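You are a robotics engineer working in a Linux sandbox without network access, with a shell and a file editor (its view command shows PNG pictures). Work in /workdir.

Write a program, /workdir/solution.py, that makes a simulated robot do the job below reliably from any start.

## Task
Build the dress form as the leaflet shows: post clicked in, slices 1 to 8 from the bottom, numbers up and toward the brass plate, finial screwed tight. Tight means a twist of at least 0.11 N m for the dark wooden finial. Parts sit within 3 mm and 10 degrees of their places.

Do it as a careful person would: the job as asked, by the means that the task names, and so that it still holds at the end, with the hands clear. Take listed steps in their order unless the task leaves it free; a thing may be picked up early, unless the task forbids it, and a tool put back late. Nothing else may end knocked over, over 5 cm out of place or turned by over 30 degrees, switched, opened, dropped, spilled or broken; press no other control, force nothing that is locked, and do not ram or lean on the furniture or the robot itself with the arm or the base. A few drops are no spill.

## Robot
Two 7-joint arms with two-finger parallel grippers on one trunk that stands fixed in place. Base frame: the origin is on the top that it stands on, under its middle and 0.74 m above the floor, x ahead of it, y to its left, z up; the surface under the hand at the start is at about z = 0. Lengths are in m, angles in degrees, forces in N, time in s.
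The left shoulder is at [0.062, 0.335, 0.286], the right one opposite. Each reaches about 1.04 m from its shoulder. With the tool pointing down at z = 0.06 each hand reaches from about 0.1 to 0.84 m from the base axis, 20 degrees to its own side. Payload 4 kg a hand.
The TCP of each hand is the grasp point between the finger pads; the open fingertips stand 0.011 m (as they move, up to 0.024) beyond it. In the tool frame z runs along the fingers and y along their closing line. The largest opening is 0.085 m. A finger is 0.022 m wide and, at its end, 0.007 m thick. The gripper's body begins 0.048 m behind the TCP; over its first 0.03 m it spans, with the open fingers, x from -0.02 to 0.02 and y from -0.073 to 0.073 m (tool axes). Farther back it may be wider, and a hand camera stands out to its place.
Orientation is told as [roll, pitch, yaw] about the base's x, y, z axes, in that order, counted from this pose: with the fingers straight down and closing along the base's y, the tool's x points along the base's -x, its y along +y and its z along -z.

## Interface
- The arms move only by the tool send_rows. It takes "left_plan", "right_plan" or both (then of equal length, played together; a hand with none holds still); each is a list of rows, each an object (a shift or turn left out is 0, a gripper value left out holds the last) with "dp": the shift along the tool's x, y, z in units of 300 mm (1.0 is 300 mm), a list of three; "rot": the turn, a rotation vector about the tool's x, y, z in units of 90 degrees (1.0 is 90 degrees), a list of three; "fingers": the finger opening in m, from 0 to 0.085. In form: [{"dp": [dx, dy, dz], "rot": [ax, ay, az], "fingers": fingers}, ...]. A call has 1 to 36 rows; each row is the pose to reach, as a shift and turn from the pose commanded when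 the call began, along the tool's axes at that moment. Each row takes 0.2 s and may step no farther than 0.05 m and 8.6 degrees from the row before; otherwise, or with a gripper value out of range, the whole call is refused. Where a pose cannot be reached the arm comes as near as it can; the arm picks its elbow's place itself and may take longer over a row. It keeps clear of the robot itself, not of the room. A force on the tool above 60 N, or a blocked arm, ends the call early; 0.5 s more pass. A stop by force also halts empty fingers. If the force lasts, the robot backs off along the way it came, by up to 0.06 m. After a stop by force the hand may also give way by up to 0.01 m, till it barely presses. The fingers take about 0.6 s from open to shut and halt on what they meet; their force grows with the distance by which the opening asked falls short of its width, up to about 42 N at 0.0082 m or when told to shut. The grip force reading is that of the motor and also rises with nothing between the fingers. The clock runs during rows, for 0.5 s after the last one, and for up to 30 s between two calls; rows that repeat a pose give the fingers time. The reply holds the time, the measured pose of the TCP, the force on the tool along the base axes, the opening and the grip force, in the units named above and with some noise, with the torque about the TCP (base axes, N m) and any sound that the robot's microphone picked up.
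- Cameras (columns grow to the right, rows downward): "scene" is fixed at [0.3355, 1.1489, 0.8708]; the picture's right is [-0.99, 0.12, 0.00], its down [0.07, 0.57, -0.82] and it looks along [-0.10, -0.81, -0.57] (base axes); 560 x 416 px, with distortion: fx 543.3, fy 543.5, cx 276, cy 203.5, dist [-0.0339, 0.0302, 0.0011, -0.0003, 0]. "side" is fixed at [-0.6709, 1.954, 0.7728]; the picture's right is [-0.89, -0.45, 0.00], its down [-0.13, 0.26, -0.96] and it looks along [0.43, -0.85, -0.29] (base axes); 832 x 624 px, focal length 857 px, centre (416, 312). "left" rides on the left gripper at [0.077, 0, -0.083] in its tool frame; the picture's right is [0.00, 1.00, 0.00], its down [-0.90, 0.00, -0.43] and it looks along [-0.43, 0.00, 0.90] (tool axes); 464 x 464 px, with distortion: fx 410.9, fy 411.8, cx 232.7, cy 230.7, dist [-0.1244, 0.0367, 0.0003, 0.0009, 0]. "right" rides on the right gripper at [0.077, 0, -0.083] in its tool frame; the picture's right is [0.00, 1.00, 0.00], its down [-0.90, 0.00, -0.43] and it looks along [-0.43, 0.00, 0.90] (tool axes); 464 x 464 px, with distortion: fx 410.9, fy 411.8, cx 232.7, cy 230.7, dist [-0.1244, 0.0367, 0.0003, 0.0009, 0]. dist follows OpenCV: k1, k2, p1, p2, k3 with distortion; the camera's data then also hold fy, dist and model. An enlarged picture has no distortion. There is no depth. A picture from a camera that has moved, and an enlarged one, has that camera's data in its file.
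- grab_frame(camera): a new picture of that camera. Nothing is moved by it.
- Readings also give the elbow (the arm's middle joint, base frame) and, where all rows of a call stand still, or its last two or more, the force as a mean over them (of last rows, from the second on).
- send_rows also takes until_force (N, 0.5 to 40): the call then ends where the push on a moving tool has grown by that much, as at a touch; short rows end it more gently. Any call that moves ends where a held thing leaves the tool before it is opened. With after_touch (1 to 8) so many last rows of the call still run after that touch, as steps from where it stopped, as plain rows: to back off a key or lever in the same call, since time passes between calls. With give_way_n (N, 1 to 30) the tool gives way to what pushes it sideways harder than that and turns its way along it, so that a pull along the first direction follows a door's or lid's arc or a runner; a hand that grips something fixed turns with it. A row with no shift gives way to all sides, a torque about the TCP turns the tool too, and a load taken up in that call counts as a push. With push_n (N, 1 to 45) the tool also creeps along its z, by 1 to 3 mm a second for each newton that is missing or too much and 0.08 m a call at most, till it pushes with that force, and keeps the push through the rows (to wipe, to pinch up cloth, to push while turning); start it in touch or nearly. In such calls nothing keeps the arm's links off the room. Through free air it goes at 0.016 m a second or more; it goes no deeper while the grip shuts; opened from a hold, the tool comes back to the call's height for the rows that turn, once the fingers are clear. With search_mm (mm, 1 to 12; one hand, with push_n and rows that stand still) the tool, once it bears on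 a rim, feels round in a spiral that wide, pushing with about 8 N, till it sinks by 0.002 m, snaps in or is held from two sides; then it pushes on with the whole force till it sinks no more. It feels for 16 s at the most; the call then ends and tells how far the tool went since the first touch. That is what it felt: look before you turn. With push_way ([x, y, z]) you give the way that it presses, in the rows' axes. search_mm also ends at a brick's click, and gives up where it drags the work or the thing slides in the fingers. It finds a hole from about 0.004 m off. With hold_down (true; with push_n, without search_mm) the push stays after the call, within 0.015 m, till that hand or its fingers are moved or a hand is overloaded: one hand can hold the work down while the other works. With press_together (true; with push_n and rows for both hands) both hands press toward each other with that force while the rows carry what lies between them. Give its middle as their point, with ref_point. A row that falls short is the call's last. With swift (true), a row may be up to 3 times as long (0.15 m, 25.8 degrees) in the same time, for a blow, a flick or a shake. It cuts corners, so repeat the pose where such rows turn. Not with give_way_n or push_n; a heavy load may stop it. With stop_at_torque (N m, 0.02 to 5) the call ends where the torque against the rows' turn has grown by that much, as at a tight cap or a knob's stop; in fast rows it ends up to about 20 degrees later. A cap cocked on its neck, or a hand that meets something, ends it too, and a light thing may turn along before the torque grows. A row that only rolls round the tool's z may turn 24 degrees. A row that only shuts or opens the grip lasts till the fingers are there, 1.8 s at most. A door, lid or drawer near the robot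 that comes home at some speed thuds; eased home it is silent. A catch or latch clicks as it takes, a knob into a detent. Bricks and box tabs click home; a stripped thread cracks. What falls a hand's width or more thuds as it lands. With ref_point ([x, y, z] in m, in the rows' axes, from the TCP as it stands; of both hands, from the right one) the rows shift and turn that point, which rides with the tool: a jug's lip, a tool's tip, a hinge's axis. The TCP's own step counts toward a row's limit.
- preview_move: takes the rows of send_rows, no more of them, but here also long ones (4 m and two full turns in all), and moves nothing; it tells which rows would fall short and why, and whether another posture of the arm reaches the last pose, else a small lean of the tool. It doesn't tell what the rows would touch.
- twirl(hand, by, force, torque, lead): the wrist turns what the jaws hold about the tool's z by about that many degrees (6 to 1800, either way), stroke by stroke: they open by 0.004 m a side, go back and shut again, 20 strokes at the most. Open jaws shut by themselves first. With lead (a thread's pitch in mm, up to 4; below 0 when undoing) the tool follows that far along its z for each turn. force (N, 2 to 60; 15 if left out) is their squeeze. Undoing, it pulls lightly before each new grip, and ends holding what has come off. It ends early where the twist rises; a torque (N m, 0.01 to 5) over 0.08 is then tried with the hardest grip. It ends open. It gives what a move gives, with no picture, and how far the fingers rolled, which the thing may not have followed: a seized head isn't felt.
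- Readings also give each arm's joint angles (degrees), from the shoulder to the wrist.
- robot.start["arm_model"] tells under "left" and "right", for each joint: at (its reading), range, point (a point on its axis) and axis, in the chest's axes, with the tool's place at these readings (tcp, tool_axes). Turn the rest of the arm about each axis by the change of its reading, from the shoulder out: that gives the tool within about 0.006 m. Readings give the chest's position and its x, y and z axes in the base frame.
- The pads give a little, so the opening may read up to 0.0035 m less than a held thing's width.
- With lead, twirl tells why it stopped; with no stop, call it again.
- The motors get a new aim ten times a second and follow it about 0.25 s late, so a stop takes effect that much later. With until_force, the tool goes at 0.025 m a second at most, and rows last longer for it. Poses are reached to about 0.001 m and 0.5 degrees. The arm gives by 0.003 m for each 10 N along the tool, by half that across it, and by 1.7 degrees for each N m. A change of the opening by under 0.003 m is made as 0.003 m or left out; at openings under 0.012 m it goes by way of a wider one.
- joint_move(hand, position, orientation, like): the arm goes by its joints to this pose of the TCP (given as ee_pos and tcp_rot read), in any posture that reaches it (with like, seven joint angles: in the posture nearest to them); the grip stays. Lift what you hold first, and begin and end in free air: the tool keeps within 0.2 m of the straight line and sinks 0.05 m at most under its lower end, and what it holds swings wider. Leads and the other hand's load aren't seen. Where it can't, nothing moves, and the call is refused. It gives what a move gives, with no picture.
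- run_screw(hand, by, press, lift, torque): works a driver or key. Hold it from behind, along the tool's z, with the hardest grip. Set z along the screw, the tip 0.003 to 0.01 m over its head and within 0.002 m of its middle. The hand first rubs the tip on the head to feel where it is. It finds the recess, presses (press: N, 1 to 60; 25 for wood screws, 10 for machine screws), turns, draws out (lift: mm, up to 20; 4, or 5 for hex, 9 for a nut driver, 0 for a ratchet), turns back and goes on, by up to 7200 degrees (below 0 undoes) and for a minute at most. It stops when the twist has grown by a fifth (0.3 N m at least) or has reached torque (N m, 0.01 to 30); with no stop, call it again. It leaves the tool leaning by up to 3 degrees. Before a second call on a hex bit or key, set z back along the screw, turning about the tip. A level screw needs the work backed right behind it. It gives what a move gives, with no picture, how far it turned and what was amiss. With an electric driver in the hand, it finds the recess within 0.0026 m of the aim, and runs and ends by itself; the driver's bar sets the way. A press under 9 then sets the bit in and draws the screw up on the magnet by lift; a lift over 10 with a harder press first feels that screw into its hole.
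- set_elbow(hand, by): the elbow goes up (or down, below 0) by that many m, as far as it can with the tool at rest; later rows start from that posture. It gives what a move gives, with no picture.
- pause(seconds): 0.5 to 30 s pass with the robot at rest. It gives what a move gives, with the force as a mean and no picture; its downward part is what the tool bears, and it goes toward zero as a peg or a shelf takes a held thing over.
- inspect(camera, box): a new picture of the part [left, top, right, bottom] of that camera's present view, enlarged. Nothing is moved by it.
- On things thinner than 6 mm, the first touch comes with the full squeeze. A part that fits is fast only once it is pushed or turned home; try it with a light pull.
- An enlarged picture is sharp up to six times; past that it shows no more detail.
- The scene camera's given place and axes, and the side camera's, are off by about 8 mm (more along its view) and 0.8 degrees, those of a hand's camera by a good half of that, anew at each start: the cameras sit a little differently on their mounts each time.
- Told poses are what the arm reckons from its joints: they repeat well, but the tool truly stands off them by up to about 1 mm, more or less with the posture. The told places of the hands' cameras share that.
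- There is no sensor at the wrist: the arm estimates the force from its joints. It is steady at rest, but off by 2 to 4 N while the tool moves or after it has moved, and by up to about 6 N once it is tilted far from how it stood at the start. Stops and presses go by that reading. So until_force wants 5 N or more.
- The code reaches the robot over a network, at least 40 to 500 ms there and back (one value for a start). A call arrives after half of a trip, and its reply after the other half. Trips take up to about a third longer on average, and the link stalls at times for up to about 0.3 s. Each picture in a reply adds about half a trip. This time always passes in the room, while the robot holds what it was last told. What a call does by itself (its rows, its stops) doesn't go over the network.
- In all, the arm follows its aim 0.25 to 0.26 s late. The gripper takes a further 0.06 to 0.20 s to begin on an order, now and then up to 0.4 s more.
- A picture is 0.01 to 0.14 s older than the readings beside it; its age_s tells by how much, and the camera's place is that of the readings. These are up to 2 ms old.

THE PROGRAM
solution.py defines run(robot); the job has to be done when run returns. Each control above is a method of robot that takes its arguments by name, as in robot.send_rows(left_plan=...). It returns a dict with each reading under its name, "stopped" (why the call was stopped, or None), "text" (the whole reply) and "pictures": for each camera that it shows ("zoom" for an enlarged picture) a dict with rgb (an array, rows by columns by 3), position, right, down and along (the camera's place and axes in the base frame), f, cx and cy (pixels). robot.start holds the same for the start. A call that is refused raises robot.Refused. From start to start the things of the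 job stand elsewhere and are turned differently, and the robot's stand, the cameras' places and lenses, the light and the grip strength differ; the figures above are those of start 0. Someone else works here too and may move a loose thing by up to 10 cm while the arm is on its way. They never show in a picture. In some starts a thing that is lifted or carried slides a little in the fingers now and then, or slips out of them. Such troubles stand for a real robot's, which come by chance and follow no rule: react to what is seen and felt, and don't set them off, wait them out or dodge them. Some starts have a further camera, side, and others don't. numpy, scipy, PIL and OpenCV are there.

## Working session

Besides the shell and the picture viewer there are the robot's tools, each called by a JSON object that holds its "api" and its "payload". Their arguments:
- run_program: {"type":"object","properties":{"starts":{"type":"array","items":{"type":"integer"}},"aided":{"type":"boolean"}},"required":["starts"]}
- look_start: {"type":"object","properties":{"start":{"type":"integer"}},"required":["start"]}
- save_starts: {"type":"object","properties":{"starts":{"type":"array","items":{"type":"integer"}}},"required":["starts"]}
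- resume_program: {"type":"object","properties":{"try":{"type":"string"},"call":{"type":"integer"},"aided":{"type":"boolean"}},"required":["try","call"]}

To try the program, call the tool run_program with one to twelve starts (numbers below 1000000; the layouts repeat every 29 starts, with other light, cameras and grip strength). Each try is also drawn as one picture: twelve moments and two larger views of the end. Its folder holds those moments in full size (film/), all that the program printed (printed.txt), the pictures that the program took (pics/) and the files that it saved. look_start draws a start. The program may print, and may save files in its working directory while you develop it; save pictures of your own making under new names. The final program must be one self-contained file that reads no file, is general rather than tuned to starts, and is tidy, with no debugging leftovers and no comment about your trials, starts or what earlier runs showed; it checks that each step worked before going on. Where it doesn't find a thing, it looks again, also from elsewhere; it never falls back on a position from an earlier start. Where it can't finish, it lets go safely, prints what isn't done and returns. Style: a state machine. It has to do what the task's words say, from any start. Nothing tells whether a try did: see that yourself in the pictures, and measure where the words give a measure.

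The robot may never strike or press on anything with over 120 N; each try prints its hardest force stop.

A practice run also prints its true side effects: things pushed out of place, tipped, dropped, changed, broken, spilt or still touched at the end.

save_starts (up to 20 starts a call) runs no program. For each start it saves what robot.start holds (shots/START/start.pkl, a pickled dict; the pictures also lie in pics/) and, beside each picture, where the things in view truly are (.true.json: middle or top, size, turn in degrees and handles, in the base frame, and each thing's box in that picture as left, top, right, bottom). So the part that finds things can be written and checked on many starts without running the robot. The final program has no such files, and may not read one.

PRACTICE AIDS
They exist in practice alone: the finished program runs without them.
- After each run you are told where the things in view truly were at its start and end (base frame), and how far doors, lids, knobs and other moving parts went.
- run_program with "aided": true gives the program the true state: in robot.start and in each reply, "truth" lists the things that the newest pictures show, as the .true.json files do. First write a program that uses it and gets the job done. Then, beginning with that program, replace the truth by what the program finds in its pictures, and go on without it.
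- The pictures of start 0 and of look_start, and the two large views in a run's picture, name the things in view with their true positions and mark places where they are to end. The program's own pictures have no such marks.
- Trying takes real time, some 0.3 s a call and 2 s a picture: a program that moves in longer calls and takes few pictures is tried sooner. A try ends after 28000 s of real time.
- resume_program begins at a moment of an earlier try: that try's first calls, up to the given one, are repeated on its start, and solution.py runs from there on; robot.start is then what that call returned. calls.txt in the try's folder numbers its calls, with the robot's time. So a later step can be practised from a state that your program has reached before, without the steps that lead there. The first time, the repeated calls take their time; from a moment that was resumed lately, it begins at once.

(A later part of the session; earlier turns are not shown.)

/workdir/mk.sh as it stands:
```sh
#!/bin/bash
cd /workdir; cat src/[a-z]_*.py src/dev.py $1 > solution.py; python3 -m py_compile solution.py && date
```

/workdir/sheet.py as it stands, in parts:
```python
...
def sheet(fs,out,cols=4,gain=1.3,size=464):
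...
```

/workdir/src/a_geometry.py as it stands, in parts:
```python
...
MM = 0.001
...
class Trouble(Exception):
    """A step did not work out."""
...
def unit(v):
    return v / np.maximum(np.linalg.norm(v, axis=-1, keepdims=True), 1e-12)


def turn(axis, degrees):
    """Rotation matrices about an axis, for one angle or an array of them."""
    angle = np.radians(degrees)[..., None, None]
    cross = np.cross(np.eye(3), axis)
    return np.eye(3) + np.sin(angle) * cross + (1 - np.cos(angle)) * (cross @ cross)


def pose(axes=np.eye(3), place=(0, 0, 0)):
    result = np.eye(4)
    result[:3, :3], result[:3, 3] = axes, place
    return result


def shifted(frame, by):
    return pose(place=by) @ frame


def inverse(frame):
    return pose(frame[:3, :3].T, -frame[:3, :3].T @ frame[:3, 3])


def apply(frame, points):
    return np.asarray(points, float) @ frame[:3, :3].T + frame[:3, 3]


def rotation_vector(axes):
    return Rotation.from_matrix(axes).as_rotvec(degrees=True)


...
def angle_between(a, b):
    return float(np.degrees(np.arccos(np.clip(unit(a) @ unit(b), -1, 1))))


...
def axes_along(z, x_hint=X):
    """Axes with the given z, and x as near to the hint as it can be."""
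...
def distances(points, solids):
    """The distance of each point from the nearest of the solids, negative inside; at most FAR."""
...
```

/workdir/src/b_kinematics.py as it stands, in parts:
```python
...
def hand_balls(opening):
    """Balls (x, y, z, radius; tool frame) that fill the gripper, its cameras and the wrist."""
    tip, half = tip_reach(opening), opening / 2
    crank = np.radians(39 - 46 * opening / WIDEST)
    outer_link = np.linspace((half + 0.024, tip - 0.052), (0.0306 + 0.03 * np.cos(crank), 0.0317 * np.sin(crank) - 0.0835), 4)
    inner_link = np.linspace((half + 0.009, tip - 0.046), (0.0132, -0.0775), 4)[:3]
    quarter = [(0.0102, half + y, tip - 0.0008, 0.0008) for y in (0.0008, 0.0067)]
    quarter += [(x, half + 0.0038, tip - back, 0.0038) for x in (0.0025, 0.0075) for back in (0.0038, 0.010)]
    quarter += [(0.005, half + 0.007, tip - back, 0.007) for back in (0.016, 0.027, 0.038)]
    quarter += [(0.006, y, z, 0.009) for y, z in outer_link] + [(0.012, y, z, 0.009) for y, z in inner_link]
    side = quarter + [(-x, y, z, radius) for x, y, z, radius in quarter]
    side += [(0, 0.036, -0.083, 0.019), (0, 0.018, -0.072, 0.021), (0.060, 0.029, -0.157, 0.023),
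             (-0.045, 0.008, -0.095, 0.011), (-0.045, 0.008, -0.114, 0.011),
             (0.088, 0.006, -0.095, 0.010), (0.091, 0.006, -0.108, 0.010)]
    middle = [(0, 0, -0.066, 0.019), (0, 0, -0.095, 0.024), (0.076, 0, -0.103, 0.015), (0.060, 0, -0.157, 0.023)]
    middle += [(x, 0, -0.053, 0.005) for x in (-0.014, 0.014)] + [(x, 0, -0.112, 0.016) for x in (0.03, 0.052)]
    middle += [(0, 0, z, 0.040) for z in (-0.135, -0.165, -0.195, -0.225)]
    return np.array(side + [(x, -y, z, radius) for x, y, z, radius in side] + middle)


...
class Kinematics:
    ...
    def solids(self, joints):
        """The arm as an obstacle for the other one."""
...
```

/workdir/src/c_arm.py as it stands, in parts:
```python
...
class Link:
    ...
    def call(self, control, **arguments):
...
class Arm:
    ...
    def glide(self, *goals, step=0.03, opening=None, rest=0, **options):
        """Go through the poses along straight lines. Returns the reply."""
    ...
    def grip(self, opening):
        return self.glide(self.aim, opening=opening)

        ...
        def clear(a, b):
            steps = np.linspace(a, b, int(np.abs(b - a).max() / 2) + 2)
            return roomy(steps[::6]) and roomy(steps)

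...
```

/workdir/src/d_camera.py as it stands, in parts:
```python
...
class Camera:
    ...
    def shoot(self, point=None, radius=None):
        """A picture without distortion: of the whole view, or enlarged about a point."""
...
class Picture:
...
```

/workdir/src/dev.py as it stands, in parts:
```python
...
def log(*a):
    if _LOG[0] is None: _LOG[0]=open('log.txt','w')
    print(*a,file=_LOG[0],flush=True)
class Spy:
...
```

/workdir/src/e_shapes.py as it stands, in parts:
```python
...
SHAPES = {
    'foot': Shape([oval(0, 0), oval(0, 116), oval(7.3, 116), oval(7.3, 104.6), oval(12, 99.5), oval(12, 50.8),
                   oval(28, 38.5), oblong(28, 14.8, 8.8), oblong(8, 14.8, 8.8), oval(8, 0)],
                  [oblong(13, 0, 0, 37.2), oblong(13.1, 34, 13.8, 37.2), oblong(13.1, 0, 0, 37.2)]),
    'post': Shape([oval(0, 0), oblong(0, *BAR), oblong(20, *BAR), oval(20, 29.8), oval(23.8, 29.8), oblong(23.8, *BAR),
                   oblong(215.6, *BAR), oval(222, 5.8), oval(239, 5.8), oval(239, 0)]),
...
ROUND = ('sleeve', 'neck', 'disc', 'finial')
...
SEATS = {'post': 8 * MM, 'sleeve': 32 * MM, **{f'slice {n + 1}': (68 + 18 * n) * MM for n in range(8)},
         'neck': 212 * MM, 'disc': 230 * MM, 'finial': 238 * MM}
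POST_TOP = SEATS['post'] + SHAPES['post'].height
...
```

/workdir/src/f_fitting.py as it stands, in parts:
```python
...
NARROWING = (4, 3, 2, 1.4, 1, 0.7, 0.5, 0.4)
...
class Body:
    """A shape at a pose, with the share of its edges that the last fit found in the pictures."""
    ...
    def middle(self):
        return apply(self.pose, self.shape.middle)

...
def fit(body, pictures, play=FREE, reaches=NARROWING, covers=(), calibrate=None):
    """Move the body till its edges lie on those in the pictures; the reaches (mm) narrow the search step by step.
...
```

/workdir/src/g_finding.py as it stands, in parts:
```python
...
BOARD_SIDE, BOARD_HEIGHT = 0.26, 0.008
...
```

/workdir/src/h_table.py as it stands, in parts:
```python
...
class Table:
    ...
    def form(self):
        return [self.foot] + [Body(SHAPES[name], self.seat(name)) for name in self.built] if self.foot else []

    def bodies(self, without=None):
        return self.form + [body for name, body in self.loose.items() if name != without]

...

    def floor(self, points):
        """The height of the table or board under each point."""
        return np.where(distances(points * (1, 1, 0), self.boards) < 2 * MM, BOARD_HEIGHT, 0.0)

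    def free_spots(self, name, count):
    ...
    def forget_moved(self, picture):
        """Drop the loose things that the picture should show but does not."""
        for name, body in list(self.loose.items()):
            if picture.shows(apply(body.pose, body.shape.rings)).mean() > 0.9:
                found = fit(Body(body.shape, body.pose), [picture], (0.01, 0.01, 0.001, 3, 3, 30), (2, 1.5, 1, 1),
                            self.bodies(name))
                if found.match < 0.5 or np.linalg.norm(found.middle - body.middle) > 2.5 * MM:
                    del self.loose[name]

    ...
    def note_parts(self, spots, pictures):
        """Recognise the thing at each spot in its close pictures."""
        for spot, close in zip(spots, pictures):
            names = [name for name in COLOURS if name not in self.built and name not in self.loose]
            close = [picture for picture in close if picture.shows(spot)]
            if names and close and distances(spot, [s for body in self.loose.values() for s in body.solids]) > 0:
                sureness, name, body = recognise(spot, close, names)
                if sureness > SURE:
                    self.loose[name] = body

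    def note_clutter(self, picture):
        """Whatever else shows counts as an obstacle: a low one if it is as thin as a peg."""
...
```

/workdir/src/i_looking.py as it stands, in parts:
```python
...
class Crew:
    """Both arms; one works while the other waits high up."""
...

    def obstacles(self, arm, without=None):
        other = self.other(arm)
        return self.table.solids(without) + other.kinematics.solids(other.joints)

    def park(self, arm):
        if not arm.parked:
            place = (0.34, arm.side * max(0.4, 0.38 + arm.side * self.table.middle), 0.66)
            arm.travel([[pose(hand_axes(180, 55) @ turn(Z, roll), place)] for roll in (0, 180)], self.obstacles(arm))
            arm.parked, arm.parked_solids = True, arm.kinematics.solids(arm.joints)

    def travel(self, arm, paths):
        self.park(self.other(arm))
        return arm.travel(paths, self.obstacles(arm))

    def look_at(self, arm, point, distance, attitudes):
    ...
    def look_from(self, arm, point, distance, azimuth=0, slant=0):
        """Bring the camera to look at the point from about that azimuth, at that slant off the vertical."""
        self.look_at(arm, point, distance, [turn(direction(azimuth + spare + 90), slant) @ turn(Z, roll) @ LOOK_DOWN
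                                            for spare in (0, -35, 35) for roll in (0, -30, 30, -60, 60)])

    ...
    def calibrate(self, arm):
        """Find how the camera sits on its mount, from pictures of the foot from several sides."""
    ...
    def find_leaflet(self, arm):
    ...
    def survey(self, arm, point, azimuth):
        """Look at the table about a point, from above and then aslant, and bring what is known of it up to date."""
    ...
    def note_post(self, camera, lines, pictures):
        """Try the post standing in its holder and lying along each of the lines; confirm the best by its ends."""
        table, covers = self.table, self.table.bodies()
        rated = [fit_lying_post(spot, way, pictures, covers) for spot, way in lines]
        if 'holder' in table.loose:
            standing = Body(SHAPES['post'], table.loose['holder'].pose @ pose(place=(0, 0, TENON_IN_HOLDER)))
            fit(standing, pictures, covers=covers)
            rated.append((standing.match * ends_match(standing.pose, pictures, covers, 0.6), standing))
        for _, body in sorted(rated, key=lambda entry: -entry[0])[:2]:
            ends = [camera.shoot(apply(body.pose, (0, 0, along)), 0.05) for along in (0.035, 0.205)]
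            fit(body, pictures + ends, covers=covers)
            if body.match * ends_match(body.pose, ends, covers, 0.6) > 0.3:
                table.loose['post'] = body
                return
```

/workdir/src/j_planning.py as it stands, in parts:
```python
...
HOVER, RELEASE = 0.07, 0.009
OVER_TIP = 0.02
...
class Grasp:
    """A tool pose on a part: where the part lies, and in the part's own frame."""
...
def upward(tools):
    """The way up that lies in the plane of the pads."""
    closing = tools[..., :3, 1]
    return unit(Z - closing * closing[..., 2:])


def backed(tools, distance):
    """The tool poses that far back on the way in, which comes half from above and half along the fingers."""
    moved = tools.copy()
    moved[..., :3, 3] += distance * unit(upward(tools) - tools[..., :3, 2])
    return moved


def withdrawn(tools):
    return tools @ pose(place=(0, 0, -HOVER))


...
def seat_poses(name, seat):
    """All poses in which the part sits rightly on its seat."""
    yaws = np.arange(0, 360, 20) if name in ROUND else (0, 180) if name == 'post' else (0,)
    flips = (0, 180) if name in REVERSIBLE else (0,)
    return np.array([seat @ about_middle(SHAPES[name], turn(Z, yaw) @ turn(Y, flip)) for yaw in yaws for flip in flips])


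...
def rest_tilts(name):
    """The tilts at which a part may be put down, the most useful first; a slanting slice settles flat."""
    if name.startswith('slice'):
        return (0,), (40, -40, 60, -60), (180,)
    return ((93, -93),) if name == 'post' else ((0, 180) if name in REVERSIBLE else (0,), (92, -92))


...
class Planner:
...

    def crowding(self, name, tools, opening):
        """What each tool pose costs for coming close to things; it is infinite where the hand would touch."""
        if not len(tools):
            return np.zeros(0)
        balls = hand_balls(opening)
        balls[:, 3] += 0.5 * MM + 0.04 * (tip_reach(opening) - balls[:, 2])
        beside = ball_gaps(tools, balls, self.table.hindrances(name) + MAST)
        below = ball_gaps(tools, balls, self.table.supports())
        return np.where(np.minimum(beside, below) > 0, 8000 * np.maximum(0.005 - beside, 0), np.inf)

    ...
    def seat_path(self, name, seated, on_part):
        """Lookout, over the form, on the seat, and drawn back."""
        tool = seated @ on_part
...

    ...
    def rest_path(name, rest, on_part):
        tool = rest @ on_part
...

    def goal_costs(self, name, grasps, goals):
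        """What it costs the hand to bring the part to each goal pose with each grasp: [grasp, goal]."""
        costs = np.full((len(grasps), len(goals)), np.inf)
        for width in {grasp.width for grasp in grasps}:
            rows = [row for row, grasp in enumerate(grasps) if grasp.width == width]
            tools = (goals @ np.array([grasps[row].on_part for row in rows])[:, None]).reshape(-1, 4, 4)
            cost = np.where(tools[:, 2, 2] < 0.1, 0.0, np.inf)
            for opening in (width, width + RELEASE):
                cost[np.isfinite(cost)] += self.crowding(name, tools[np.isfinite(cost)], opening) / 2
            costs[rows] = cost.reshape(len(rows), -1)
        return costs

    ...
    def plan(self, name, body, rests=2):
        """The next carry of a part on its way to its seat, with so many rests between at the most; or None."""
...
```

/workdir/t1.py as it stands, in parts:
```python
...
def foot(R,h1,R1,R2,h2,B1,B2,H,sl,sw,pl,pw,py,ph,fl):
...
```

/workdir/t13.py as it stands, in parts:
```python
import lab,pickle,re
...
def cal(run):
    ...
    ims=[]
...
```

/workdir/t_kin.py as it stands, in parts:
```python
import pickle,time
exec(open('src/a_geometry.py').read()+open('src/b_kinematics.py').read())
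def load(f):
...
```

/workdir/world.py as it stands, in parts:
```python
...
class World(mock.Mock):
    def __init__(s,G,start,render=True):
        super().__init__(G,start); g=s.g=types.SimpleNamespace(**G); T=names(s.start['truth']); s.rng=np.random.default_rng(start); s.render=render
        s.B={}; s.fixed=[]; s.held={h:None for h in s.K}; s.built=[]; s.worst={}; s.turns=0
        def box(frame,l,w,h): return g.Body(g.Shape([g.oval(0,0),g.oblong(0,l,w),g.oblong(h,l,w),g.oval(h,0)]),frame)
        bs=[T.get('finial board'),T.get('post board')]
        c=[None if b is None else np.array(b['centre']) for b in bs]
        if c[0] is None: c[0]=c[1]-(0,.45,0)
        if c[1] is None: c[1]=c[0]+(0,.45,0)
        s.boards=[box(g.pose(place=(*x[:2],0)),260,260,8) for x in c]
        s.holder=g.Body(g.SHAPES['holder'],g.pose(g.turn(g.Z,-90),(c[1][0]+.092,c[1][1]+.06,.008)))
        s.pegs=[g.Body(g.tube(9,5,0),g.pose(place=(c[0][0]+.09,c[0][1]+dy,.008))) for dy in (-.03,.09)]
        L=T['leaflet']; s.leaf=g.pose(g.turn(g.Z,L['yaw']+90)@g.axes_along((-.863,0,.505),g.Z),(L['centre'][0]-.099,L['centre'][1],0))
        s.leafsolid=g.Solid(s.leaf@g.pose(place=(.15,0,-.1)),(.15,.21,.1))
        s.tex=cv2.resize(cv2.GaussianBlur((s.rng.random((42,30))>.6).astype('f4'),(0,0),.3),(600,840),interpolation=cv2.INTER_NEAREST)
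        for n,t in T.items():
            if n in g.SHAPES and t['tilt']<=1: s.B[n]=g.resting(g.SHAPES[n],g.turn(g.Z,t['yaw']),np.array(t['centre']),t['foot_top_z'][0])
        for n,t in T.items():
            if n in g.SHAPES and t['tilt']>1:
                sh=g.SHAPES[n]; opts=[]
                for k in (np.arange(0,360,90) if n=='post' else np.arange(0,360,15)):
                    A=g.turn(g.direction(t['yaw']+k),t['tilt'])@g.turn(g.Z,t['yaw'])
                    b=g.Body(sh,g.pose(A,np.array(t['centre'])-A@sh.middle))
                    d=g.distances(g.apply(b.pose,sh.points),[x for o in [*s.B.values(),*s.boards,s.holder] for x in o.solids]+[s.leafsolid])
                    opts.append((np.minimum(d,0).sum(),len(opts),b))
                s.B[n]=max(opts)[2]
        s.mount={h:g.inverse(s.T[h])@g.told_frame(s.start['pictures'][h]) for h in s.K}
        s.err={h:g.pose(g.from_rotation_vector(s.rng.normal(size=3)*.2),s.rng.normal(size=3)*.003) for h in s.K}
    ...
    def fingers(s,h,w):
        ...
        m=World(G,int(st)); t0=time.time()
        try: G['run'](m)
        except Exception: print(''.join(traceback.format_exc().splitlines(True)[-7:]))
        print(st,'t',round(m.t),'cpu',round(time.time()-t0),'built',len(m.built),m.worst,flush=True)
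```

```bash
cd /workdir && python3 - <<'E'
p='src/b_kinematics.py'; s=open(p).read()
s=s.replace("[(x, 0, -0.112, 0.016) for x in (0.03, 0.052)]","[(x, 0, -0.102, 0.017) for x in (0.033, 0.056)]")
open(p,'w').write(s)
p='world.py'; s=open(p).read()
s=s.replace("L=T['leaflet'];","L=T.get('leaflet',{'yaw':-90,'centre':[c[0][0]+.265,c[0][1]+.225]});")
open(p,'w').write(s)
p='src/h_table.py'; s=open(p).read()
s=s.replace('''    def floor(self, points):
        """The height of the table or board under each point."""
        return np.where(distances(points * (1, 1, 0), self.boards) < 2 * MM, BOARD_HEIGHT, 0.0)
''','''    def floor(self, points, margin=2 * MM):
        """The height of the table or board under each point; the boards count as wider by the margin."""
        return np.where(distances(points * (1, 1, 0), self.boards) < margin, BOARD_HEIGHT, 0.0)

    def settle(self, body):
        """Take a body that nearly lies flat to lie flat, and one that nearly touches the floor to rest on it."""
        axes = body.pose[:3, :3]
        if min(body.tilt, 180 - body.tilt) < 2.5:
            axes = axes_along(Z * np.sign(axes[2, 2]), axes[:, 0])
            body.pose = pose(axes, body.middle - axes @ body.shape.middle)
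        points = apply(body.pose, body.shape.points)
        gap = (points[:, 2] - self.floor(points, -3 * MM)).min()
        if abs(gap) < 3.5 * MM:
            body.pose = shifted(body.pose, -gap * Z)
        return body
''')
s=s.replace("self.loose[name] = body\n\n    def note_clutter","self.loose[name] = self.settle(body)\n\n    def note_clutter")
s=s.replace("found.match < 0.5 or np.linalg.norm(found.middle - body.middle) > 2.5 * MM","found.match < 0.4 or np.linalg.norm(found.middle - body.middle) > 4 * MM")
open(p,'w').write(s)
p='src/i_looking.py'; s=open(p).read()
s=s.replace("table.loose['post'] = body","table.loose['post'] = table.settle(body)")
s=s.replace('''    def travel(self, arm, paths):
        self.park(self.other(arm))
        return arm.travel(paths, self.obstacles(arm))
''','''    def travel(self, arm, paths):
        self.park(self.other(arm))
        return arm.travel(paths, self.obstacles(arm))
''')
s=s.replace('''    def obstacles(self, arm, without=None):
        other = self.other(arm)
        return self.table.solids(without) + other''','''    def obstacles(self, arm):
        other = self.other(arm)
        return self.table.solids() + other''')
open(p,'w').write(s)
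E
cat > src/k_job.py <<'E'


# --------------------------------------------------------------------------------------------------------------
# The job, as a state machine: each state does one step, checks it, and returns the next state
# --------------------------------------------------------------------------------------------------------------

TOUCH = 7.0
SQUEEZE = 0.009
TIGHT = 0.16
THREAD_PITCH = 1.0
MOST_TROUBLES = 9


def swing_onto(old, new):
    """The least turn that brings one direction onto another."""
    return turn(unit(np.cross(old, new)), angle_between(old, new))


def without_spin(old, body):
    """The body's pose, turned about its own axis so as to be as like the old pose as it can be."""
    return pose(swing_onto(old[:3, 2], body.pose[:3, 2]) @ old[:3, :3], body.pose[:3, 3])


class Job:
    def __init__(self, robot):
        self.crew = Crew(robot)
        self.table, self.planner = self.crew.table, Planner(self.crew)
        self.name, self.plan, self.arm = 'post', None, self.crew.right
        self.on_part = self.width = self.seated = None
        self.troubles = self.searches = 0

    def run(self):
        state = self.look_around
        while state:
            try:
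                state = state()
            except Trouble as trouble:
                print(f'{self.name}: {trouble}')
                self.troubles += 1
                state = self.recover if self.troubles < MOST_TROUBLES else self.give_up

    @property
    def shape(self):
        return SHAPES[self.name]

    @property
    def held(self):
        return Body(self.shape, self.arm.tool @ inverse(self.on_part))

    def close_up(self, body):
        return self.arm.camera.shoot(body.middle, np.linalg.norm(body.shape.half[[0, 2]]) + 0.012)

    def hold(self, on_part):
        """Note how the hand holds the part; None when it is empty."""
        self.on_part, self.arm.load = on_part, np.zeros((0, 4))
        if on_part is not None:
            points = apply(inverse(on_part), self.shape.points[::len(self.shape.points) // 60])
            self.arm.load = np.column_stack([points, np.full(len(points), 2 * MM)])

    def look_in_hand(self, covers=()):
        """Measure how the part lies in the fingers."""
        if self.arm.opening < self.width - 4 * MM:
            self.hold(None)
            raise Trouble('it slipped out of the fingers')
        before, picture = self.held, self.close_up(self.held)
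        fits = []
        for slide in np.array([0, 4, -4, 8, -8]) * MM:
            body = Body(self.shape, shifted(before.pose, -slide * upward(self.arm.tool)))
            fits.append(fit(body, [picture], (0.005, 0.005, 0.005, 10, 10, 10), NARROWING[1:], covers))
            if body.match > 0.75:
                break
        body = max(fits, key=lambda body: body.match)
        log('in hand', round(body.match, 2), (inverse(before.pose) @ body.pose)[:3, 3] * 1000, rotation_vector((inverse(before.pose) @ body.pose)[:3, :3]))  # DEV
        if body.match < 0.4:
            raise Trouble('it is not seen in the fingers')
        self.hold(inverse(without_spin(before.pose, body) if self.name in ROUND else body.pose) @ self.arm.tool)

    def sink(self, goal, step, force=TOUCH):
        """Go gently straight to the goal, or to a touch before it. Returns how far above it the hand is."""
        self.arm.glide(goal, step=step, until_force=force)
        return self.arm.tool[2, 3] - goal[2, 3]

    def push_down(self, force, rows=3, **options):
        way = (-self.arm.aim[2, :3]).tolist()
        return self.arm.glide(self.arm.aim, rest=rows, push_n=force, push_way=way, **options)

    # The states

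    def look_around(self):
        """Calibrate each camera, and survey the table on its side."""
        crew, table = self.crew, self.table
        for self.arm in (crew.right, crew.left):
            if not self.arm.calibrated:
                crew.calibrate(self.arm)
                log('cal', self.arm.name, self.arm.camera.correction[:3, 3], rotation_vector(self.arm.camera.correction[:3, :3]), table.foot.pose[:3, 3])  # DEV
            if not table.leaflet:
                crew.find_leaflet(self.arm)
            if self.arm.name in table.unseen:
                crew.survey(self.arm, np.array([0.37, table.middle + 0.24 * self.arm.side]), 70 * self.arm.side)
                del table.unseen[self.arm.name]
        table.unseen.clear()
        return self.choose

    def choose(self):
        """Plan the next carry of the part whose turn it is."""
        waiting = [name for name in SEATS if name not in self.table.built]
        if not waiting:
            return self.finish
        self.name = waiting[0]
        if self.name not in self.table.loose:
            return self.search
        self.plan = self.planner.plan(self.name, self.table.loose[self.name])
        if not self.plan:
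            del self.table.loose[self.name]
            raise Trouble('there is no way to take it')
        self.arm = self.plan.arm
        log('PLAN', self.name, self.arm.name, 'lean', round(np.degrees(np.arctan2(self.plan.grasp.on_part[2, 0], -self.plan.grasp.on_part[2, 2]))), 'cost', round(self.plan.cost), 'rest', None if self.plan.rest is None else self.plan.rest[:3, 3], self.plan.grasp.on_part[:3, 3] * 1000, self.plan.grasp.opening)  # DEV
        return self.approach

    def search(self):
        """Look for the part: where the hand last was, and then all over the table, from changing sides."""
        table, last = self.table, self.arm.tool[:3, 3]
        places = [(0.37, 0.24), (0.37, -0.24), (0.3, 0), (0.4, 0.45), (0.4, -0.45), (0.18, 0.15), (0.18, -0.15)]
        places = [np.array([x, table.middle + y]) for x, y in places]
        places = [self.last_seen] + sorted(places, key=lambda place: np.linalg.norm(place - self.last_seen))
        for place in places:
            self.searches += 1
            self.arm = self.crew.left if place[1] > table.middle else self.crew.right
            with suppress(NoWay):
                self.crew.survey(self.arm, place, 70 * self.arm.side + 137 * self.searches)
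            if self.name in table.loose:
                return self.choose
        table.loose.clear()
        raise Trouble('it was not found')

    def approach(self):
        """Go over the part, and see that it and the things about it still lie where they did."""
        table, arm, grasp = self.table, self.arm, self.plan.grasp
        known = table.loose[self.name]
        self.last_seen = known.middle[:2]
        arm.grip(grasp.opening)
        self.crew.travel(arm, [[backed(grasp.tool, HOVER), grasp.tool]])
        picture, covers = self.close_up(known), table.bodies(self.name)
        body = table.settle(fit(Body(self.shape, known.pose), [picture], (0.01, 0.01, 0.001, 10, 10, 10), covers=covers))
        table.settle(fit(body, [picture], (0.01, 0.01, 0.0002, 3, 3, 10), NARROWING[3:], covers))
        change = (body.pose if self.name.startswith('slice') else without_spin(known.pose, body)) @ inverse(known.pose)
        log('look', round(body.match, 2), (body.middle - known.middle) * 1000, rotation_vector(change[:3, :3]), 'tilt', round(body.tilt))  # DEV
        if body.match < 0.5 or np.linalg.norm(body.middle - known.middle) > 6 * MM:
            del table.loose[self.name]
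            raise Trouble('it does not lie where it did')
        table.loose[self.name], grasp.tool = body, change @ grasp.tool
        return self.take

    def take(self):
        """Close the fingers on the part and lift it."""
        table, arm, grasp = self.table, self.arm, self.plan.grasp
        arm.glide(backed(grasp.tool, 0.04))
        short = self.sink(grasp.tool, 0.005)
        if short < 2.5 * MM:
            arm.grip(grasp.width - SQUEEZE if self.name != 'post' else 0)
        if short >= 2.5 * MM or abs(arm.opening - grasp.width + MM) > 4 * MM:
            self.planner.failed.append((self.name, grasp.tool))
            del table.loose[self.name]
            arm.grip(grasp.opening)
            arm.glide(backed(grasp.tool, HOVER))
            raise Trouble('the fingers did not get hold of it')
        del table.loose[self.name]
        self.width = arm.opening
        self.hold(grasp.on_part)
        arm.glide(shifted(grasp.tool, 0.01 * Z), shifted(grasp.tool, HOVER * Z), step=0.012)
        self.look_in_hand()
        return self.carry if self.plan.rest is None else self.put_down

    def put_down(self):
        """Put the part down on the table, to take it anew."""
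        table, arm = self.table, self.arm
        self.crew.travel(arm, [self.planner.rest_path(self.name, self.plan.rest, self.on_part)])
        self.look_in_hand()
        tool = self.plan.rest @ self.on_part
        self.last_seen = tool[:2, 3]
        arm.glide(shifted(tool, 0.012 * Z))
        self.sink(shifted(tool, -0.5 * MM * Z), 0.002)
        self.let_go()
        arm.glide(backed(arm.aim, HOVER))
        body = Body(self.shape, self.plan.rest)
        table.settle(fit(body, [self.close_up(body)], covers=table.bodies()))
        log('put down', round(body.match, 2), body.middle, body.tilt)  # DEV
        if body.match > 0.6:
            table.loose[self.name] = body
        return self.choose

    def let_go(self):
        self.arm.grip(max(self.width + RELEASE + MM, 0.02))
        self.hold(None)

    def carry(self):
        """Bring the part to the form, and see exactly where the post's tip, or the foot's slot, is."""
        table, arm, name = self.table, self.arm, self.name
        goals = seat_poses(name, table.seat(name))
        costs = self.planner.goal_costs(name, [Grasp(arm.tool, self.on_part, self.width, 0, 0)], goals, 1.5 * MM)[0]
        goals = goals[costs <= costs.min() + 30]
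        if not np.isfinite(costs.min()):
            raise Trouble('it lies too askew in the fingers')
        seated = goals[self.crew.travel(arm, [self.planner.seat_path(name, goal, self.on_part) for goal in goals])]
        self.last_seen = seated[:2, 3]
        self.look_in_hand(table.form)
        known = table.form[:2][-1]
        point, radius = (known.middle, 0.07) if name == 'post' else (apply(known.pose, (0, 0, 0.228)), 0.028)
        seen = fit(Body(known.shape, known.pose), [arm.camera.shoot(point, radius)], (0.005, 0.005, 2e-4, 0.05, 0.05, 1),
                   NARROWING[1:], [self.held, *table.form[2:]])
        log('top', round(seen.match, 2), (seen.middle - known.middle) * 1000)  # DEV
        if seen.match < 0.45:
            raise Trouble('the form is not seen where it stood')
        self.seated = shifted(seated, (seen.middle - known.middle) * (1, 1, 0))
        return {'post': self.click_in, 'finial': self.screw_on}.get(name, self.thread)

    def over(self, top, height, offset=(0, 0, 0)):
        """The tool pose that holds the part as on its seat, but with its underside that far over the top."""
        return shifted(self.seated @ self.on_part, (top + height - SEATS[self.name]) * Z + offset)

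    def line_up(self, top):
        """Go over the top, measure the part in the fingers once more, and come down close to it."""
        self.arm.glide(self.over(top, OVER_TIP))
        self.look_in_hand(self.table.form)
        self.arm.glide(self.over(top, 0.008), self.over(top, 0.003), step=0.008)

    def click_in(self):
        """Feel the tenon into the foot's slot, and push till it clicks."""
        top, clicked = SHAPES['foot'].height, False
        self.line_up(top)
        self.sink(self.over(top, -0.012), 0.0015)
        for force in (20, 33, 45):
            clicked = clicked or 'click' in self.push_down(force, search_mm=4)['text'].lower()
            log('post height', self.held.pose[:3, 3], clicked)  # DEV
            if clicked:
                return self.leave
        self.arm.glide(self.over(top, OVER_TIP), step=0.01)
        raise Trouble('it did not click in')

    def thread(self):
        """Lower the part over the post's tip and down to its seat."""
        aside = np.array([self.seated[:3, :3] @ self.on_part[:3, 1]])[0] * (1, 1, 0)
        ahead = np.cross(aside, Z)
        for a, b in ((0, 0), (0, 0), (1, 0), (-1, 0), (0, 1), (0, -1), (1, 1), (-1, -1), (1, -1), (-1, 1)):
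            offset = 0.8 * MM * (a * ahead + b * aside)
            self.line_up(POST_TOP)
            self.arm.glide(self.over(POST_TOP, 0.003, offset))
            seat = self.over(SEATS[self.name], 0, offset)
            past_tip = shifted(seat, max(POST_TOP - 0.03 - SEATS[self.name], 0) * Z)
            if self.sink(past_tip, 0.0015) < 2 * MM and self.sink(shifted(seat, -0.5 * MM * Z), 0.005) < 3 * MM:
                return self.leave
            log('blocked at', self.held.pose[:3, 3])  # DEV
            self.arm.glide(shifted(self.arm.aim, (POST_TOP + OVER_TIP - self.held.middle[2] + self.shape.half[2]) * Z), step=0.01)
        raise Trouble('it does not go down the post')

    def screw_on(self):
        """Set the finial on the thread and turn it till it is tight."""
        self.line_up(POST_TOP)
        self.sink(self.over(POST_TOP, -0.008), 0.001)
        log('finial at', self.held.pose[:3, 3])  # DEV
        for _ in range(4):
            reply = self.arm.link.call('twirl', hand=self.arm.name, by=1440, force=20, torque=TIGHT, lead=THREAD_PITCH)
            self.arm.aim = self.arm.tool
            log('finial at', self.held.pose[:3, 3], reply['stopped'])  # DEV
            if 'twist' in reply['text']:
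                break
        return self.leave

    def leave(self):
        """Let go, draw back, and see that the part sits on its seat."""
        table, arm, name = self.table, self.arm, self.name
        self.let_go()
        arm.glide(withdrawn(arm.aim), step=0.015)
        body = Body(self.shape, self.seated)
        fit(body, [self.close_up(body)], (0.005, 0.005, 0.005, 5, 5, 10), covers=table.form)
        log('SEATED', name, round(body.match, 2), (body.middle - Body(self.shape, self.seated).middle) * 1000, rotation_vector((inverse(self.seated) @ body.pose)[:3, :3]))  # DEV
        table.built.append(name)
        self.troubles = 0
        return self.choose

    def recover(self):
        return self.give_up if self.on_part is not None or self.table.unseen else self.choose

    def finish(self):
        for arm in self.crew.arms:
            self.crew.park(arm)
        print('The dress form is built.')

    def give_up(self):
        print('Not done:', ', '.join(name for name in SEATS if name not in self.table.built))


def run(robot):
    robot = Spy(robot)  # DEV
    Job(robot).run()
E
python3 - <<'E'
p='/workdir/src/j_planning.py'; s=open(p).read()
s=s.replace('''    def crowding(self, name, tools, opening):''','''    def crowding(self, name, tools, opening, slack=0.0):''')
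s=s.replace("np.where(np.minimum(beside, below) > 0, 8000","np.where(np.minimum(beside, below) > -slack, 8000")
s=s.replace("def goal_costs(self, name, grasps, goals):","def goal_costs(self, name, grasps, goals, slack=0.0):").replace("tools[np.isfinite(cost)], opening) / 2","tools[np.isfinite(cost)], opening, slack) / 2")
open(p,'w').write(s)
p='/workdir/src/k_job.py'; s=open(p).read()
s=s.replace("self.troubles = self.searches = 0","self.troubles = self.searches = 0\n        self.last_seen = np.array([0.37, 0.1])")
s=s.replace("table, last = self.table, self.arm.tool[:3, 3]","table = self.table")
s=s.replace("print(f'{self.name}: {trouble}')","print(f'{self.name}: {trouble}')\n                log('TROUBLE', self.name, trouble)  # DEV")
open(p,'w').write(s)
E
export OMP_NUM_THREADS=1 OPENBLAS_NUM_THREADS=1; ./mk.sh; timeout 560 python3 world.py 9; grep -v '^ ' /tmp/w9/log.txt | cut -c1-150 | head -60
```

```text
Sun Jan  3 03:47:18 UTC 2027
cal right [0.0042 0.0002 0.0016] [-0.1919 -0.0748 -0.1094] [ 0.29   -0.2132  0.    ]
cal left [0.0056 0.004  0.0045] [ 0.1629  0.0127 -0.3253] [ 0.29   -0.2129  0.    ]
TROUBLE post it was not found
TROUBLE post it was not found
```

```bash
cd /workdir && python3 - <<'E'
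p='world.py'; s=open(p).read()
s=s.replace("        try: G['run'](m)\n","""        def survey(crew,arm,point,az,m=m):
            t=crew.table; crew.look_from(arm,np.append(point[:2],0),.55)
            t.boards=[G['Solid'](b.pose,(.13,.13,.008)) for b in m.boards]; t.clutter=[x for p in m.pegs for x in p.solids]
            t.loose={n:G['Body'](b.shape,G['shifted'](b.pose,m.rng.normal(size=3)*(.001,.001,0))) for n,b in [*m.B.items(),('holder',m.holder)] if n!='foot' and n not in t.built}
        if not os.environ.get('FULL'): G['Crew'].survey=survey
        try: G['run'](m)
""")
open(p,'w').write(s)
E
export OMP_NUM_THREADS=1 OPENBLAS_NUM_THREADS=1; timeout 400 python3 world.py 9; grep -v '^ ' /tmp/w9/log.txt | cut -c1-150 | head -40
```

```text
The dress form is built.
9 t 645 cpu 51 built 13 {}
cal right [0.0042 0.0002 0.0016] [-0.1919 -0.0748 -0.1094] [ 0.29   -0.2132  0.    ]
cal left [0.0056 0.004  0.0045] [ 0.1587  0.0161 -0.3153] [ 0.29   -0.2129  0.    ]
PLAN post right lean -40 cost 6 rest None [ 0.     -9.0148 77.615 ] 0.03
look 0.87 [-1.4113  1.2208  1.279 ] [ 0.028  -0.7845 -0.011 ] tilt 94
in hand 0.83 [ 0.0283  1.9298 -0.8138] [0.6698 0.1056 0.095 ]
in hand 0.79 [ 0.0515 -0.0511  0.0103] [-0.0035 -0.0448 -0.1615]
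top 0.6 [-0.3467 -0.0186 -0.0051]
in hand 0.78 [-0.1266  0.3464 -0.0155] [ 0.2428  0.0692 -0.1421]
post height [ 0.2897 -0.2129  0.0086] True
SEATED post 0.89 [4.0282 0.0766 2.1416] [ 0.9136  0.0171 -0.8719]
PLAN sleeve right lean -40 cost 11 rest None [-5.5774 -0.     27.1762] 0.0461
look 0.92 [-1.3131 -0.2415  0.    ] [0. 0. 0.] tilt 0
in hand 0.87 [-0.1977 -0.0547 -0.2934] [0.0287 0.18   1.1879]
in hand 0.88 [-2.0588  0.1361  0.4399] [0.1915 1.8064 4.437 ]
top 0.85 [-0.0509  0.0892  0.0129]
in hand 0.88 [-0.084   0.1027  0.0433] [0.1167 0.0205 0.9824]
blocked at [ 0.29   -0.2128  0.2472]
in hand 0.87 [0.0738 0.0201 0.0192] [-0.1391 -0.0437  1.4902]
blocked at [ 0.29   -0.2129  0.2472]
in hand 0.87 [ 0.0162 -0.0257 -0.014 ] [ 0.0147 -0.0093  3.2716]
blocked at [ 0.2894 -0.2122  0.2472]
in hand 0.87 [-0.0392 -0.0607  0.0183] [-0.0055  0.0347  1.3365]
SEATED sleeve 0.91 [-0.0657  0.0709 -0.1706] [ 0.0058 -0.093   2.0927]
PLAN slice 1 right lean 55 cost 146 rest None [ 7.7956  1.     20.5578] 0.074
look 0.94 [-0.8196 -1.0636  0.    ] [0.     0.     0.0401] tilt 0
in hand 0.92 [-0.0751  0.0218 -0.1103] [ 0.7533 -0.3161  0.1579]
in hand 0.92 [-0.0501  0.0564  0.0659] [ 0.1023  0.0353 -0.1242]
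top 0.82 [-0.0911 -0.1786  0.0118]
in hand 0.9 [0.0052 0.0039 0.0406] [-0.0674 -0.0482  0.0637]
SEATED slice 1 0.93 [-0.0364  0.273   0.0288] [0.2074 0.0351 0.1358]
PLAN slice 2 right lean -40 cost 25 rest None [-2.9033  1.     21.9892] 0.074
look 0.9 [-0.1788  0.9586  0.    ] [ 0.      0.     -0.1375] tilt 0
in hand 0.8 [-0.1215 -0.1853 -0.254 ] [ 0.0711 -0.04    0.0191]
in hand 0.84 [0.0927 0.0554 0.0424] [ 0.0199  0.0173 -0.0402]
top 0.79 [-0.1372 -0.27    0.0237]
in hand 0.84 [ 0.0247 -0.0682 -0.0424] [-0.0261 -0.0167 -0.069 ]
SEATED slice 2 0.71 [-0.0089  0.3644  0.0779] [ 0.1622 -0.0028 -0.111 ]
PLAN slice 3 right lean -40 cost 68 rest None [-3.5186  1.     24.7226] 0.0688
look 0.88 [-2.0995 -0.1251  0.    ] [ 0.      0.     -0.0815] tilt 0
in hand 0.87 [ 0.0523  0.1398 -0.224 ] [ 0.0831 -0.0577 -0.1322]
```

{"api": "run_program", "payload": {"starts": [9,19]}}

```text
start 9: the program ran to its end; ended at 208 s after 92 calls; force stops 0; side effects: form post is still touched; picture: runs/011_start9/film.png
truly, at the start (base frame, m): dress form foot middle [0.29, -0.213, 0.014], turned -88.0 degrees; long dark sleeve middle [0.45, -0.008, 0.026], turned -54.0 degrees; dress form slice middle [0.25, -0.545, 0.017], turned -43.0 degrees; dress form slice middle [0.362, 0.112, 0.017], turned -11.0 degrees; dress form slice middle [0.229, -0.045, 0.017], turned 143.0 degrees; dress form slice middle [0.38, -0.37, 0.017], turned 67.0 degrees; dress form slice middle [0.239, 0.106, 0.017], turned -157.0 degrees; dress form slice middle [0.381, -0.505, 0.017], turned 29.0 degrees; dress form slice middle [0.36, -0.08, 0.017], turned -107.0 degrees; dress form slice middle [0.226, -0.408, 0.015], turned -63.0 degrees; short pale neck middle [0.463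, -0.579, 0.017], turned -124.0 degrees; brass neck disc middle [0.493, -0.487, 0.012], turned 34.0 degrees; flat metal post middle [0.467, 0.131, 0.015], turned 92.0 degrees; dark wooden finial middle [0.462, -0.349, 0.022], turned 160.0 degrees; dress form leaflet middle [0.62, -0.225, 0.133], turned -87.0 degrees; finial board middle [0.369, -0.465, 0.009], turned -90.0 degrees
truly, at the end (base frame, m): dress form foot middle [0.29, -0.213, 0.014], turned -88.0 degrees; long dark sleeve middle [0.45, -0.008, 0.026], turned -54.0 degrees; dress form slice middle [0.25, -0.545, 0.017], turned -43.0 degrees; dress form slice middle [0.362, 0.112, 0.017], turned -11.0 degrees; dress form slice middle [0.229, -0.045, 0.017], turned 143.0 degrees; dress form slice middle [0.38, -0.37, 0.017], turned 67.0 degrees; dress form slice middle [0.239, 0.106, 0.017], turned -157.0 degrees; dress form slice middle [0.381, -0.505, 0.017], turned 29.0 degrees; dress form slice middle [0.36, -0.08, 0.017], turned -107.0 degrees; dress form slice middle [0.226, -0.408, 0.015], turned -63.0 degrees; short pale neck middle [0.463, -0.579, 0.017], turned -124.0 degrees; brass neck disc middle [0.493, -0.487, 0.012], turned 34.0 degrees; flat metal post middle [0.29, -0.294, 0.191], turned -91.0 degrees; dark wooden finial middle [0.462, -0.349, 0.022], turned 160.0 degrees; finial board middle [0.369, -0.465, 0.009], turned -90.0 degrees; dress form leaflet middle [0.62, -0.225, 0.133], turned -87.0 degrees
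post: the form is not seen where it stood
Not done: post, sleeve, slice 1, slice 2, slice 3, slice 4, slice 5, slice 6, slice 7, slice 8, neck, disc, finial

start 19: the program ran to its end; ended at 274 s after 99 calls; force stops 0; side effects: form post is still touched; picture: runs/011_start19/film.png
truly, at the start (base frame, m): dress form foot middle [0.265, -0.122, 0.014], turned -82.0 degrees; long dark sleeve middle [0.421, 0.24, 0.022], turned 66.0 degrees; dress form slice middle [0.249, -0.437, 0.017], turned -152.0 degrees; dress form slice middle [0.361, 0.158, 0.017], turned 90.0 degrees; dress form slice middle [0.234, 0.019, 0.017], turned 176.0 degrees; dress form slice middle [0.356, -0.33, 0.017], turned 169.0 degrees; dress form slice middle [0.263, 0.211, 0.017], turned 66.0 degrees; dress form slice middle [0.366, -0.418, 0.017], turned 82.0 degrees; dress form slice middle [0.341, 0.041, 0.017], turned 79.0 degrees; dress form slice middle [0.27, -0.292, 0.017], turned -84.0 degrees; short pale neck middle [0.444, -0.378, 0.017], turned -108.0 degrees; brass neck disc middle [0.502, -0.464, 0.008], turned 1.0 degrees; flat metal post middle [0.45, -0.022, 0.015], turned 88.0 degrees; dark wooden finial middle [0.433, -0.226, 0.022], turned -10.0 degrees; post board middle [0.358, 0.095, 0.016], turned -90.0 degrees; dress form leaflet middle [0.613, -0.093, 0.133], turned -93.0 degrees
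truly, at the end (base frame, m): dress form foot middle [0.268, -0.118, 0.014], turned -83.0 degrees; long dark sleeve middle [0.421, 0.24, 0.022], turned 66.0 degrees; dress form slice middle [0.249, -0.437, 0.017], turned -152.0 degrees; dress form slice middle [0.361, 0.158, 0.017], turned 90.0 degrees; dress form slice middle [0.234, 0.019, 0.017], turned 176.0 degrees; dress form slice middle [0.356, -0.33, 0.017], turned 169.0 degrees; dress form slice middle [0.263, 0.211, 0.017], turned 66.0 degrees; dress form slice middle [0.366, -0.418, 0.017], turned 82.0 degrees; dress form slice middle [0.341, 0.041, 0.017], turned 79.0 degrees; dress form slice middle [0.27, -0.292, 0.017], turned -84.0 degrees; short pale neck middle [0.444, -0.378, 0.017], turned -108.0 degrees; brass neck disc middle [0.502, -0.464, 0.008], turned 1.0 degrees; flat metal post middle [0.266, -0.127, 0.166], turned 98.0 degrees; dark wooden finial middle [0.433, -0.226, 0.022], turned -10.0 degrees; post board middle [0.358, 0.095, 0.016], turned -90.0 degrees; finial board middle [0.358, -0.355, 0.009], turned -90.0 degrees
post: it did not click in
Not done: post, sleeve, slice 1, slice 2, slice 3, slice 4, slice 5, slice 6, slice 7, slice 8, neck, disc, finial
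```

```bash
cd /workdir && cat > lg.sh <<'E'
#!/bin/bash
# lg.sh run start [from-pattern] [lines]
f=$(ls -d /workdir/runs/$1_start$2)/log.txt
sed -n "/${3:-PLAN}/,\$p" $f | grep -v ' inspect ' | sed -E "s/ q \[[^]]*\]//; s/  +/ /g; s/'push_way': \[[^]]*\],?//; s/([0-9]\.[0-9]{4})[0-9]+/\1/g" | head -${4:-60} | cut -c1-${5:-330}
E
chmod +x lg.sh; ./lg.sh 011 9; echo; ./lg.sh 011 19; grep -o 'pic [0-9]*' runs/011_start9/log.txt | tail -1;  grep -o 'pic [0-9]*' runs/011_start19/log.txt | tail -1
```

```text
PLAN post right lean -70 cost 78 rest None [ 19.5046 0. 101.9785] 0.03
 79 send_ r 176.1 [0.3397, -0.5943, 0.6601] [0.0, 54.8, -179.7] F [-0.6, -0.2, 2.2] w 0.0297 0.0 
 80 joint l 180.1 [0.3399, 0.3994, 0.66] [0.6, -55.0, -0.5] F [-2.2, 1.6, -2.2] w 0.0853 0.0 dq 1 
 81 joint r 185.9 [0.6043, -0.2699, 0.3994] [-4.9, 5.4, 141.6] F [0.4, 0.1, 1.4] w 0.0297 0.1 dq 1 
 82 joint r 191.6 [0.4673, 0.1295, 0.104] [0.2, 23.6, 106.2] F [0.9, 0.1, 1.9] w 0.0297 0.1 dq 3 
look 0.89 [ 0.7019 -0.6016 1.7343] [ 1.3481 0.3539 -0.4053] tilt 92
 84 send_ r 193.1 [0.4697, 0.1218, 0.076] [-0.1, 22.3, 105.3] F [-0.4, 0.0, 0.9] w 0.0297 0.0 
 85 send_ r 195.4 [0.4722, 0.1144, 0.037] [-0.1, 22.4, 105.3] F [0.2, 0.0, 2.0] w 0.0297 0.0 {'until_force': 7.0} 
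 86 send_ r 196.7 [0.4721, 0.1142, 0.0368] [-0.1, 22.4, 105.3] F [0.5, -0.7, 3.4] w 0.0081 40.4 
 87 send_ r 198.6 [0.4724, 0.1145, 0.1072] [-0.1, 22.4, 105.3] F [-0.2, 0.3, 0.3] w 0.0081 40.8 
in hand 0.83 [-6.3285 -1.4896 -1.9208] [-0.0443 -0.7792 3.8092]
 89 joint r 203.2 [0.3572, -0.2716, 0.1742] [42.0, -22.9, 95.1] F [-0.5, 2.5, 0.1] w 0.0081 41.0 dq 1 
 90 joint r 207.3 [0.2904, -0.3204, 0.1711] [0.4, -71.0, 88.6] F [-0.4, 3.7, 0.5] w 0.0081 41.1 dq 0 
in hand 0.81 [13.0078 -0.4309 3.6762] [-0.158 -4.4247 -0.7804]
top 0.25 [-0.3004 3.7602 0.0188]
TROUBLE post the form is not seen where it stood

PLAN post right lean -50 cost 7 rest None [11.8416 -0. 79.9363] 0.03
 79 send_ r 183.2 [0.3402, -0.5032, 0.6598] [0.0, 54.8, -179.9] F [-3.0, -0.9, -1.1] w 0.0308 0.1 
 80 joint l 186.0 [0.3395, 0.4003, 0.6597] [0.2, 54.8, -179.6] F [1.6, -0.8, 0.1] w 0.0851 0.1 dq 1 
 81 joint r 192.0 [0.5216, -0.3292, 0.3625] [-3.7, -8.6, 125.0] F [0.0, 0.5, -0.6] w 0.0308 0.1 dq 1 
 82 joint r 198.0 [0.4497, -0.0401, 0.0926] [0.3, 39.9, 85.4] F [-2.4, 0.3, 1.0] w 0.0308 0.1 dq 2 
look 0.83 [-0.7231 1.7815 2.363 ] [ 1.54 -0.1319 0.0295] tilt 88
 84 send_ r 199.2 [0.4478, -0.0493, 0.0663] [-0.1, 38.3, 85.1] F [-2.1, 0.6, 0.5] w 0.0308 0.0 
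 85 send_ r 201.4 [0.4472, -0.0623, 0.0281] [-0.1, 38.4, 85.1] F [-0.5, 0.0, 0.8] w 0.0308 0.1 {'until_force': 7.0} 
 86 send_ r 202.7 [0.4472, -0.0624, 0.0278] [-0.1, 38.3, 85.1] F [-1.1, -0.5, 1.8] w 0.0081 43.2 
 87 send_ r 204.7 [0.4467, -0.0624, 0.0984] [-0.1, 38.4, 85.1] F [-1.5, 1.3, -0.4] w 0.0081 43.7 
in hand 0.75 [-0.216 0.798 -0.2114] [ 0.1738 -1.258 -0.7597]
 89 joint r 215.0 [0.2499, -0.0287, 0.1477] [0.3, -51.1, -81.4] F [-1.5, -0.1, -0.4] w 0.0081 43.9 dq 1 
in hand 0.74 [ 3.2991 -0.9788 0.9528] [ 0.0138 -0.9764 1.1517]
top 0.57 [ 0.5199 0.4816 -0.1631]
 92 send_ r 216.9 [0.2628, -0.1098, 0.1268] [0.4, -52.0, -82.8] F [-2.1, 0.3, -0.3] w 0.0081 43.7 
in hand 0.74 [-0.8402 0.248 -0.1053] [-0.0519 0.6023 -0.6941]
 94 send_ r 218.5 [0.2623, -0.1093, 0.1094] [-0.1, -51.6, -81.4] F [-2.9, -0.1, 0.2] w 0.0081 43.3 
 95 send_ r 221.3 [0.2624, -0.1095, 0.0948] [-0.1, -51.6, -81.4] F [-2.7, 1.0, 0.4] w 0.0081 44.0 {'until_force': 7.0} 
 96 send_ r 238.9 [0.2648, -0.1068, 0.088] [0.5, -51.3, -82.6] F [-2.6, 2.5, 6.1] w 0.0081 43.5 {'push_n': 20,  'search_mm': 4} ['the right tool went since the first touch: [0.0022, 0.0025, -0.0002]']
post height [ 0.2668 -0.1181 0.009 ] False
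 97 send_ r 255.8 [0.2636, -0.1033, 0.0875] [-0.2, -52.1, -84.9] F [-7.6, 0.2, 7.8] w 0.0081 43.3 {'push_n': 33,  'search_mm': 4} ['the right tool went since the first touch: [-0.0011, 0.0035, -0.0006]']
post height [ 0.2645 -0.1158 0.0086] False
 98 send_ r 272.6 [0.2641, -0.1022, 0.087] [0.7, -51.9, -84.0] F [-7.8, 6.2, 9.7] w 0.0081 43.9 {'push_n': 45,  'search_mm': 4} ['the right tool went since the first touch: [0.0003, 0.0015, -0.0004]']
post height [ 0.2661 -0.1143 0.0081] False
 99 send_ r 274.2 [0.2645, -0.113, 0.1243] [1.4, -52.4, -82.9] F [-1.5, -0.9, -0.8] w 0.0081 43.8 
TROUBLE post it did not click in
pic 54
pic 54
```

```bash
cd /workdir && python3 - <<'E'
p='src/dev.py'; s=open(p).read()
s+='''def seen_as(tag, picture, *bodies):
    with open('fits.pkl', 'ab') as f:
        pickle.dump((tag, picture.number, picture.camera.correction, picture.camera.white, [(next((n for n, s in SHAPES.items() if s is b.shape), None), b.pose.copy(), b.match) for b in bodies]), f)
_init = Picture.__init__
_count = itertools.count()
def _numbered(s, *a):
    _init(s, *a); s.number = next(_count)
Picture.__init__ = _numbered
'''
open(p,'w').write(s)
E
cat > t16.py <<'E'
from t13 import *
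import sys
start,arms,P=cal(f'runs/{sys.argv[1]}_start{sys.argv[2]}')
ims=[P[int(i)].raw[...,::-1] for i in sys.argv[3:]]
if len(sys.argv)>3: np.save('/tmp/ims.npy',ims)
E
python3 - <<'E'
from t13 import *
ims=[]
for st,ns in ((9,(51,52,53,54)),(19,(50,51,52,53,54))):
    start,arms,P=cal(f'runs/011_start{st}'); ims+=[P[i].raw[...,::-1] for i in ns]
sheet(ims,'my/sheet.png',cols=5,size=380)
E
```

```text
(no output)
```

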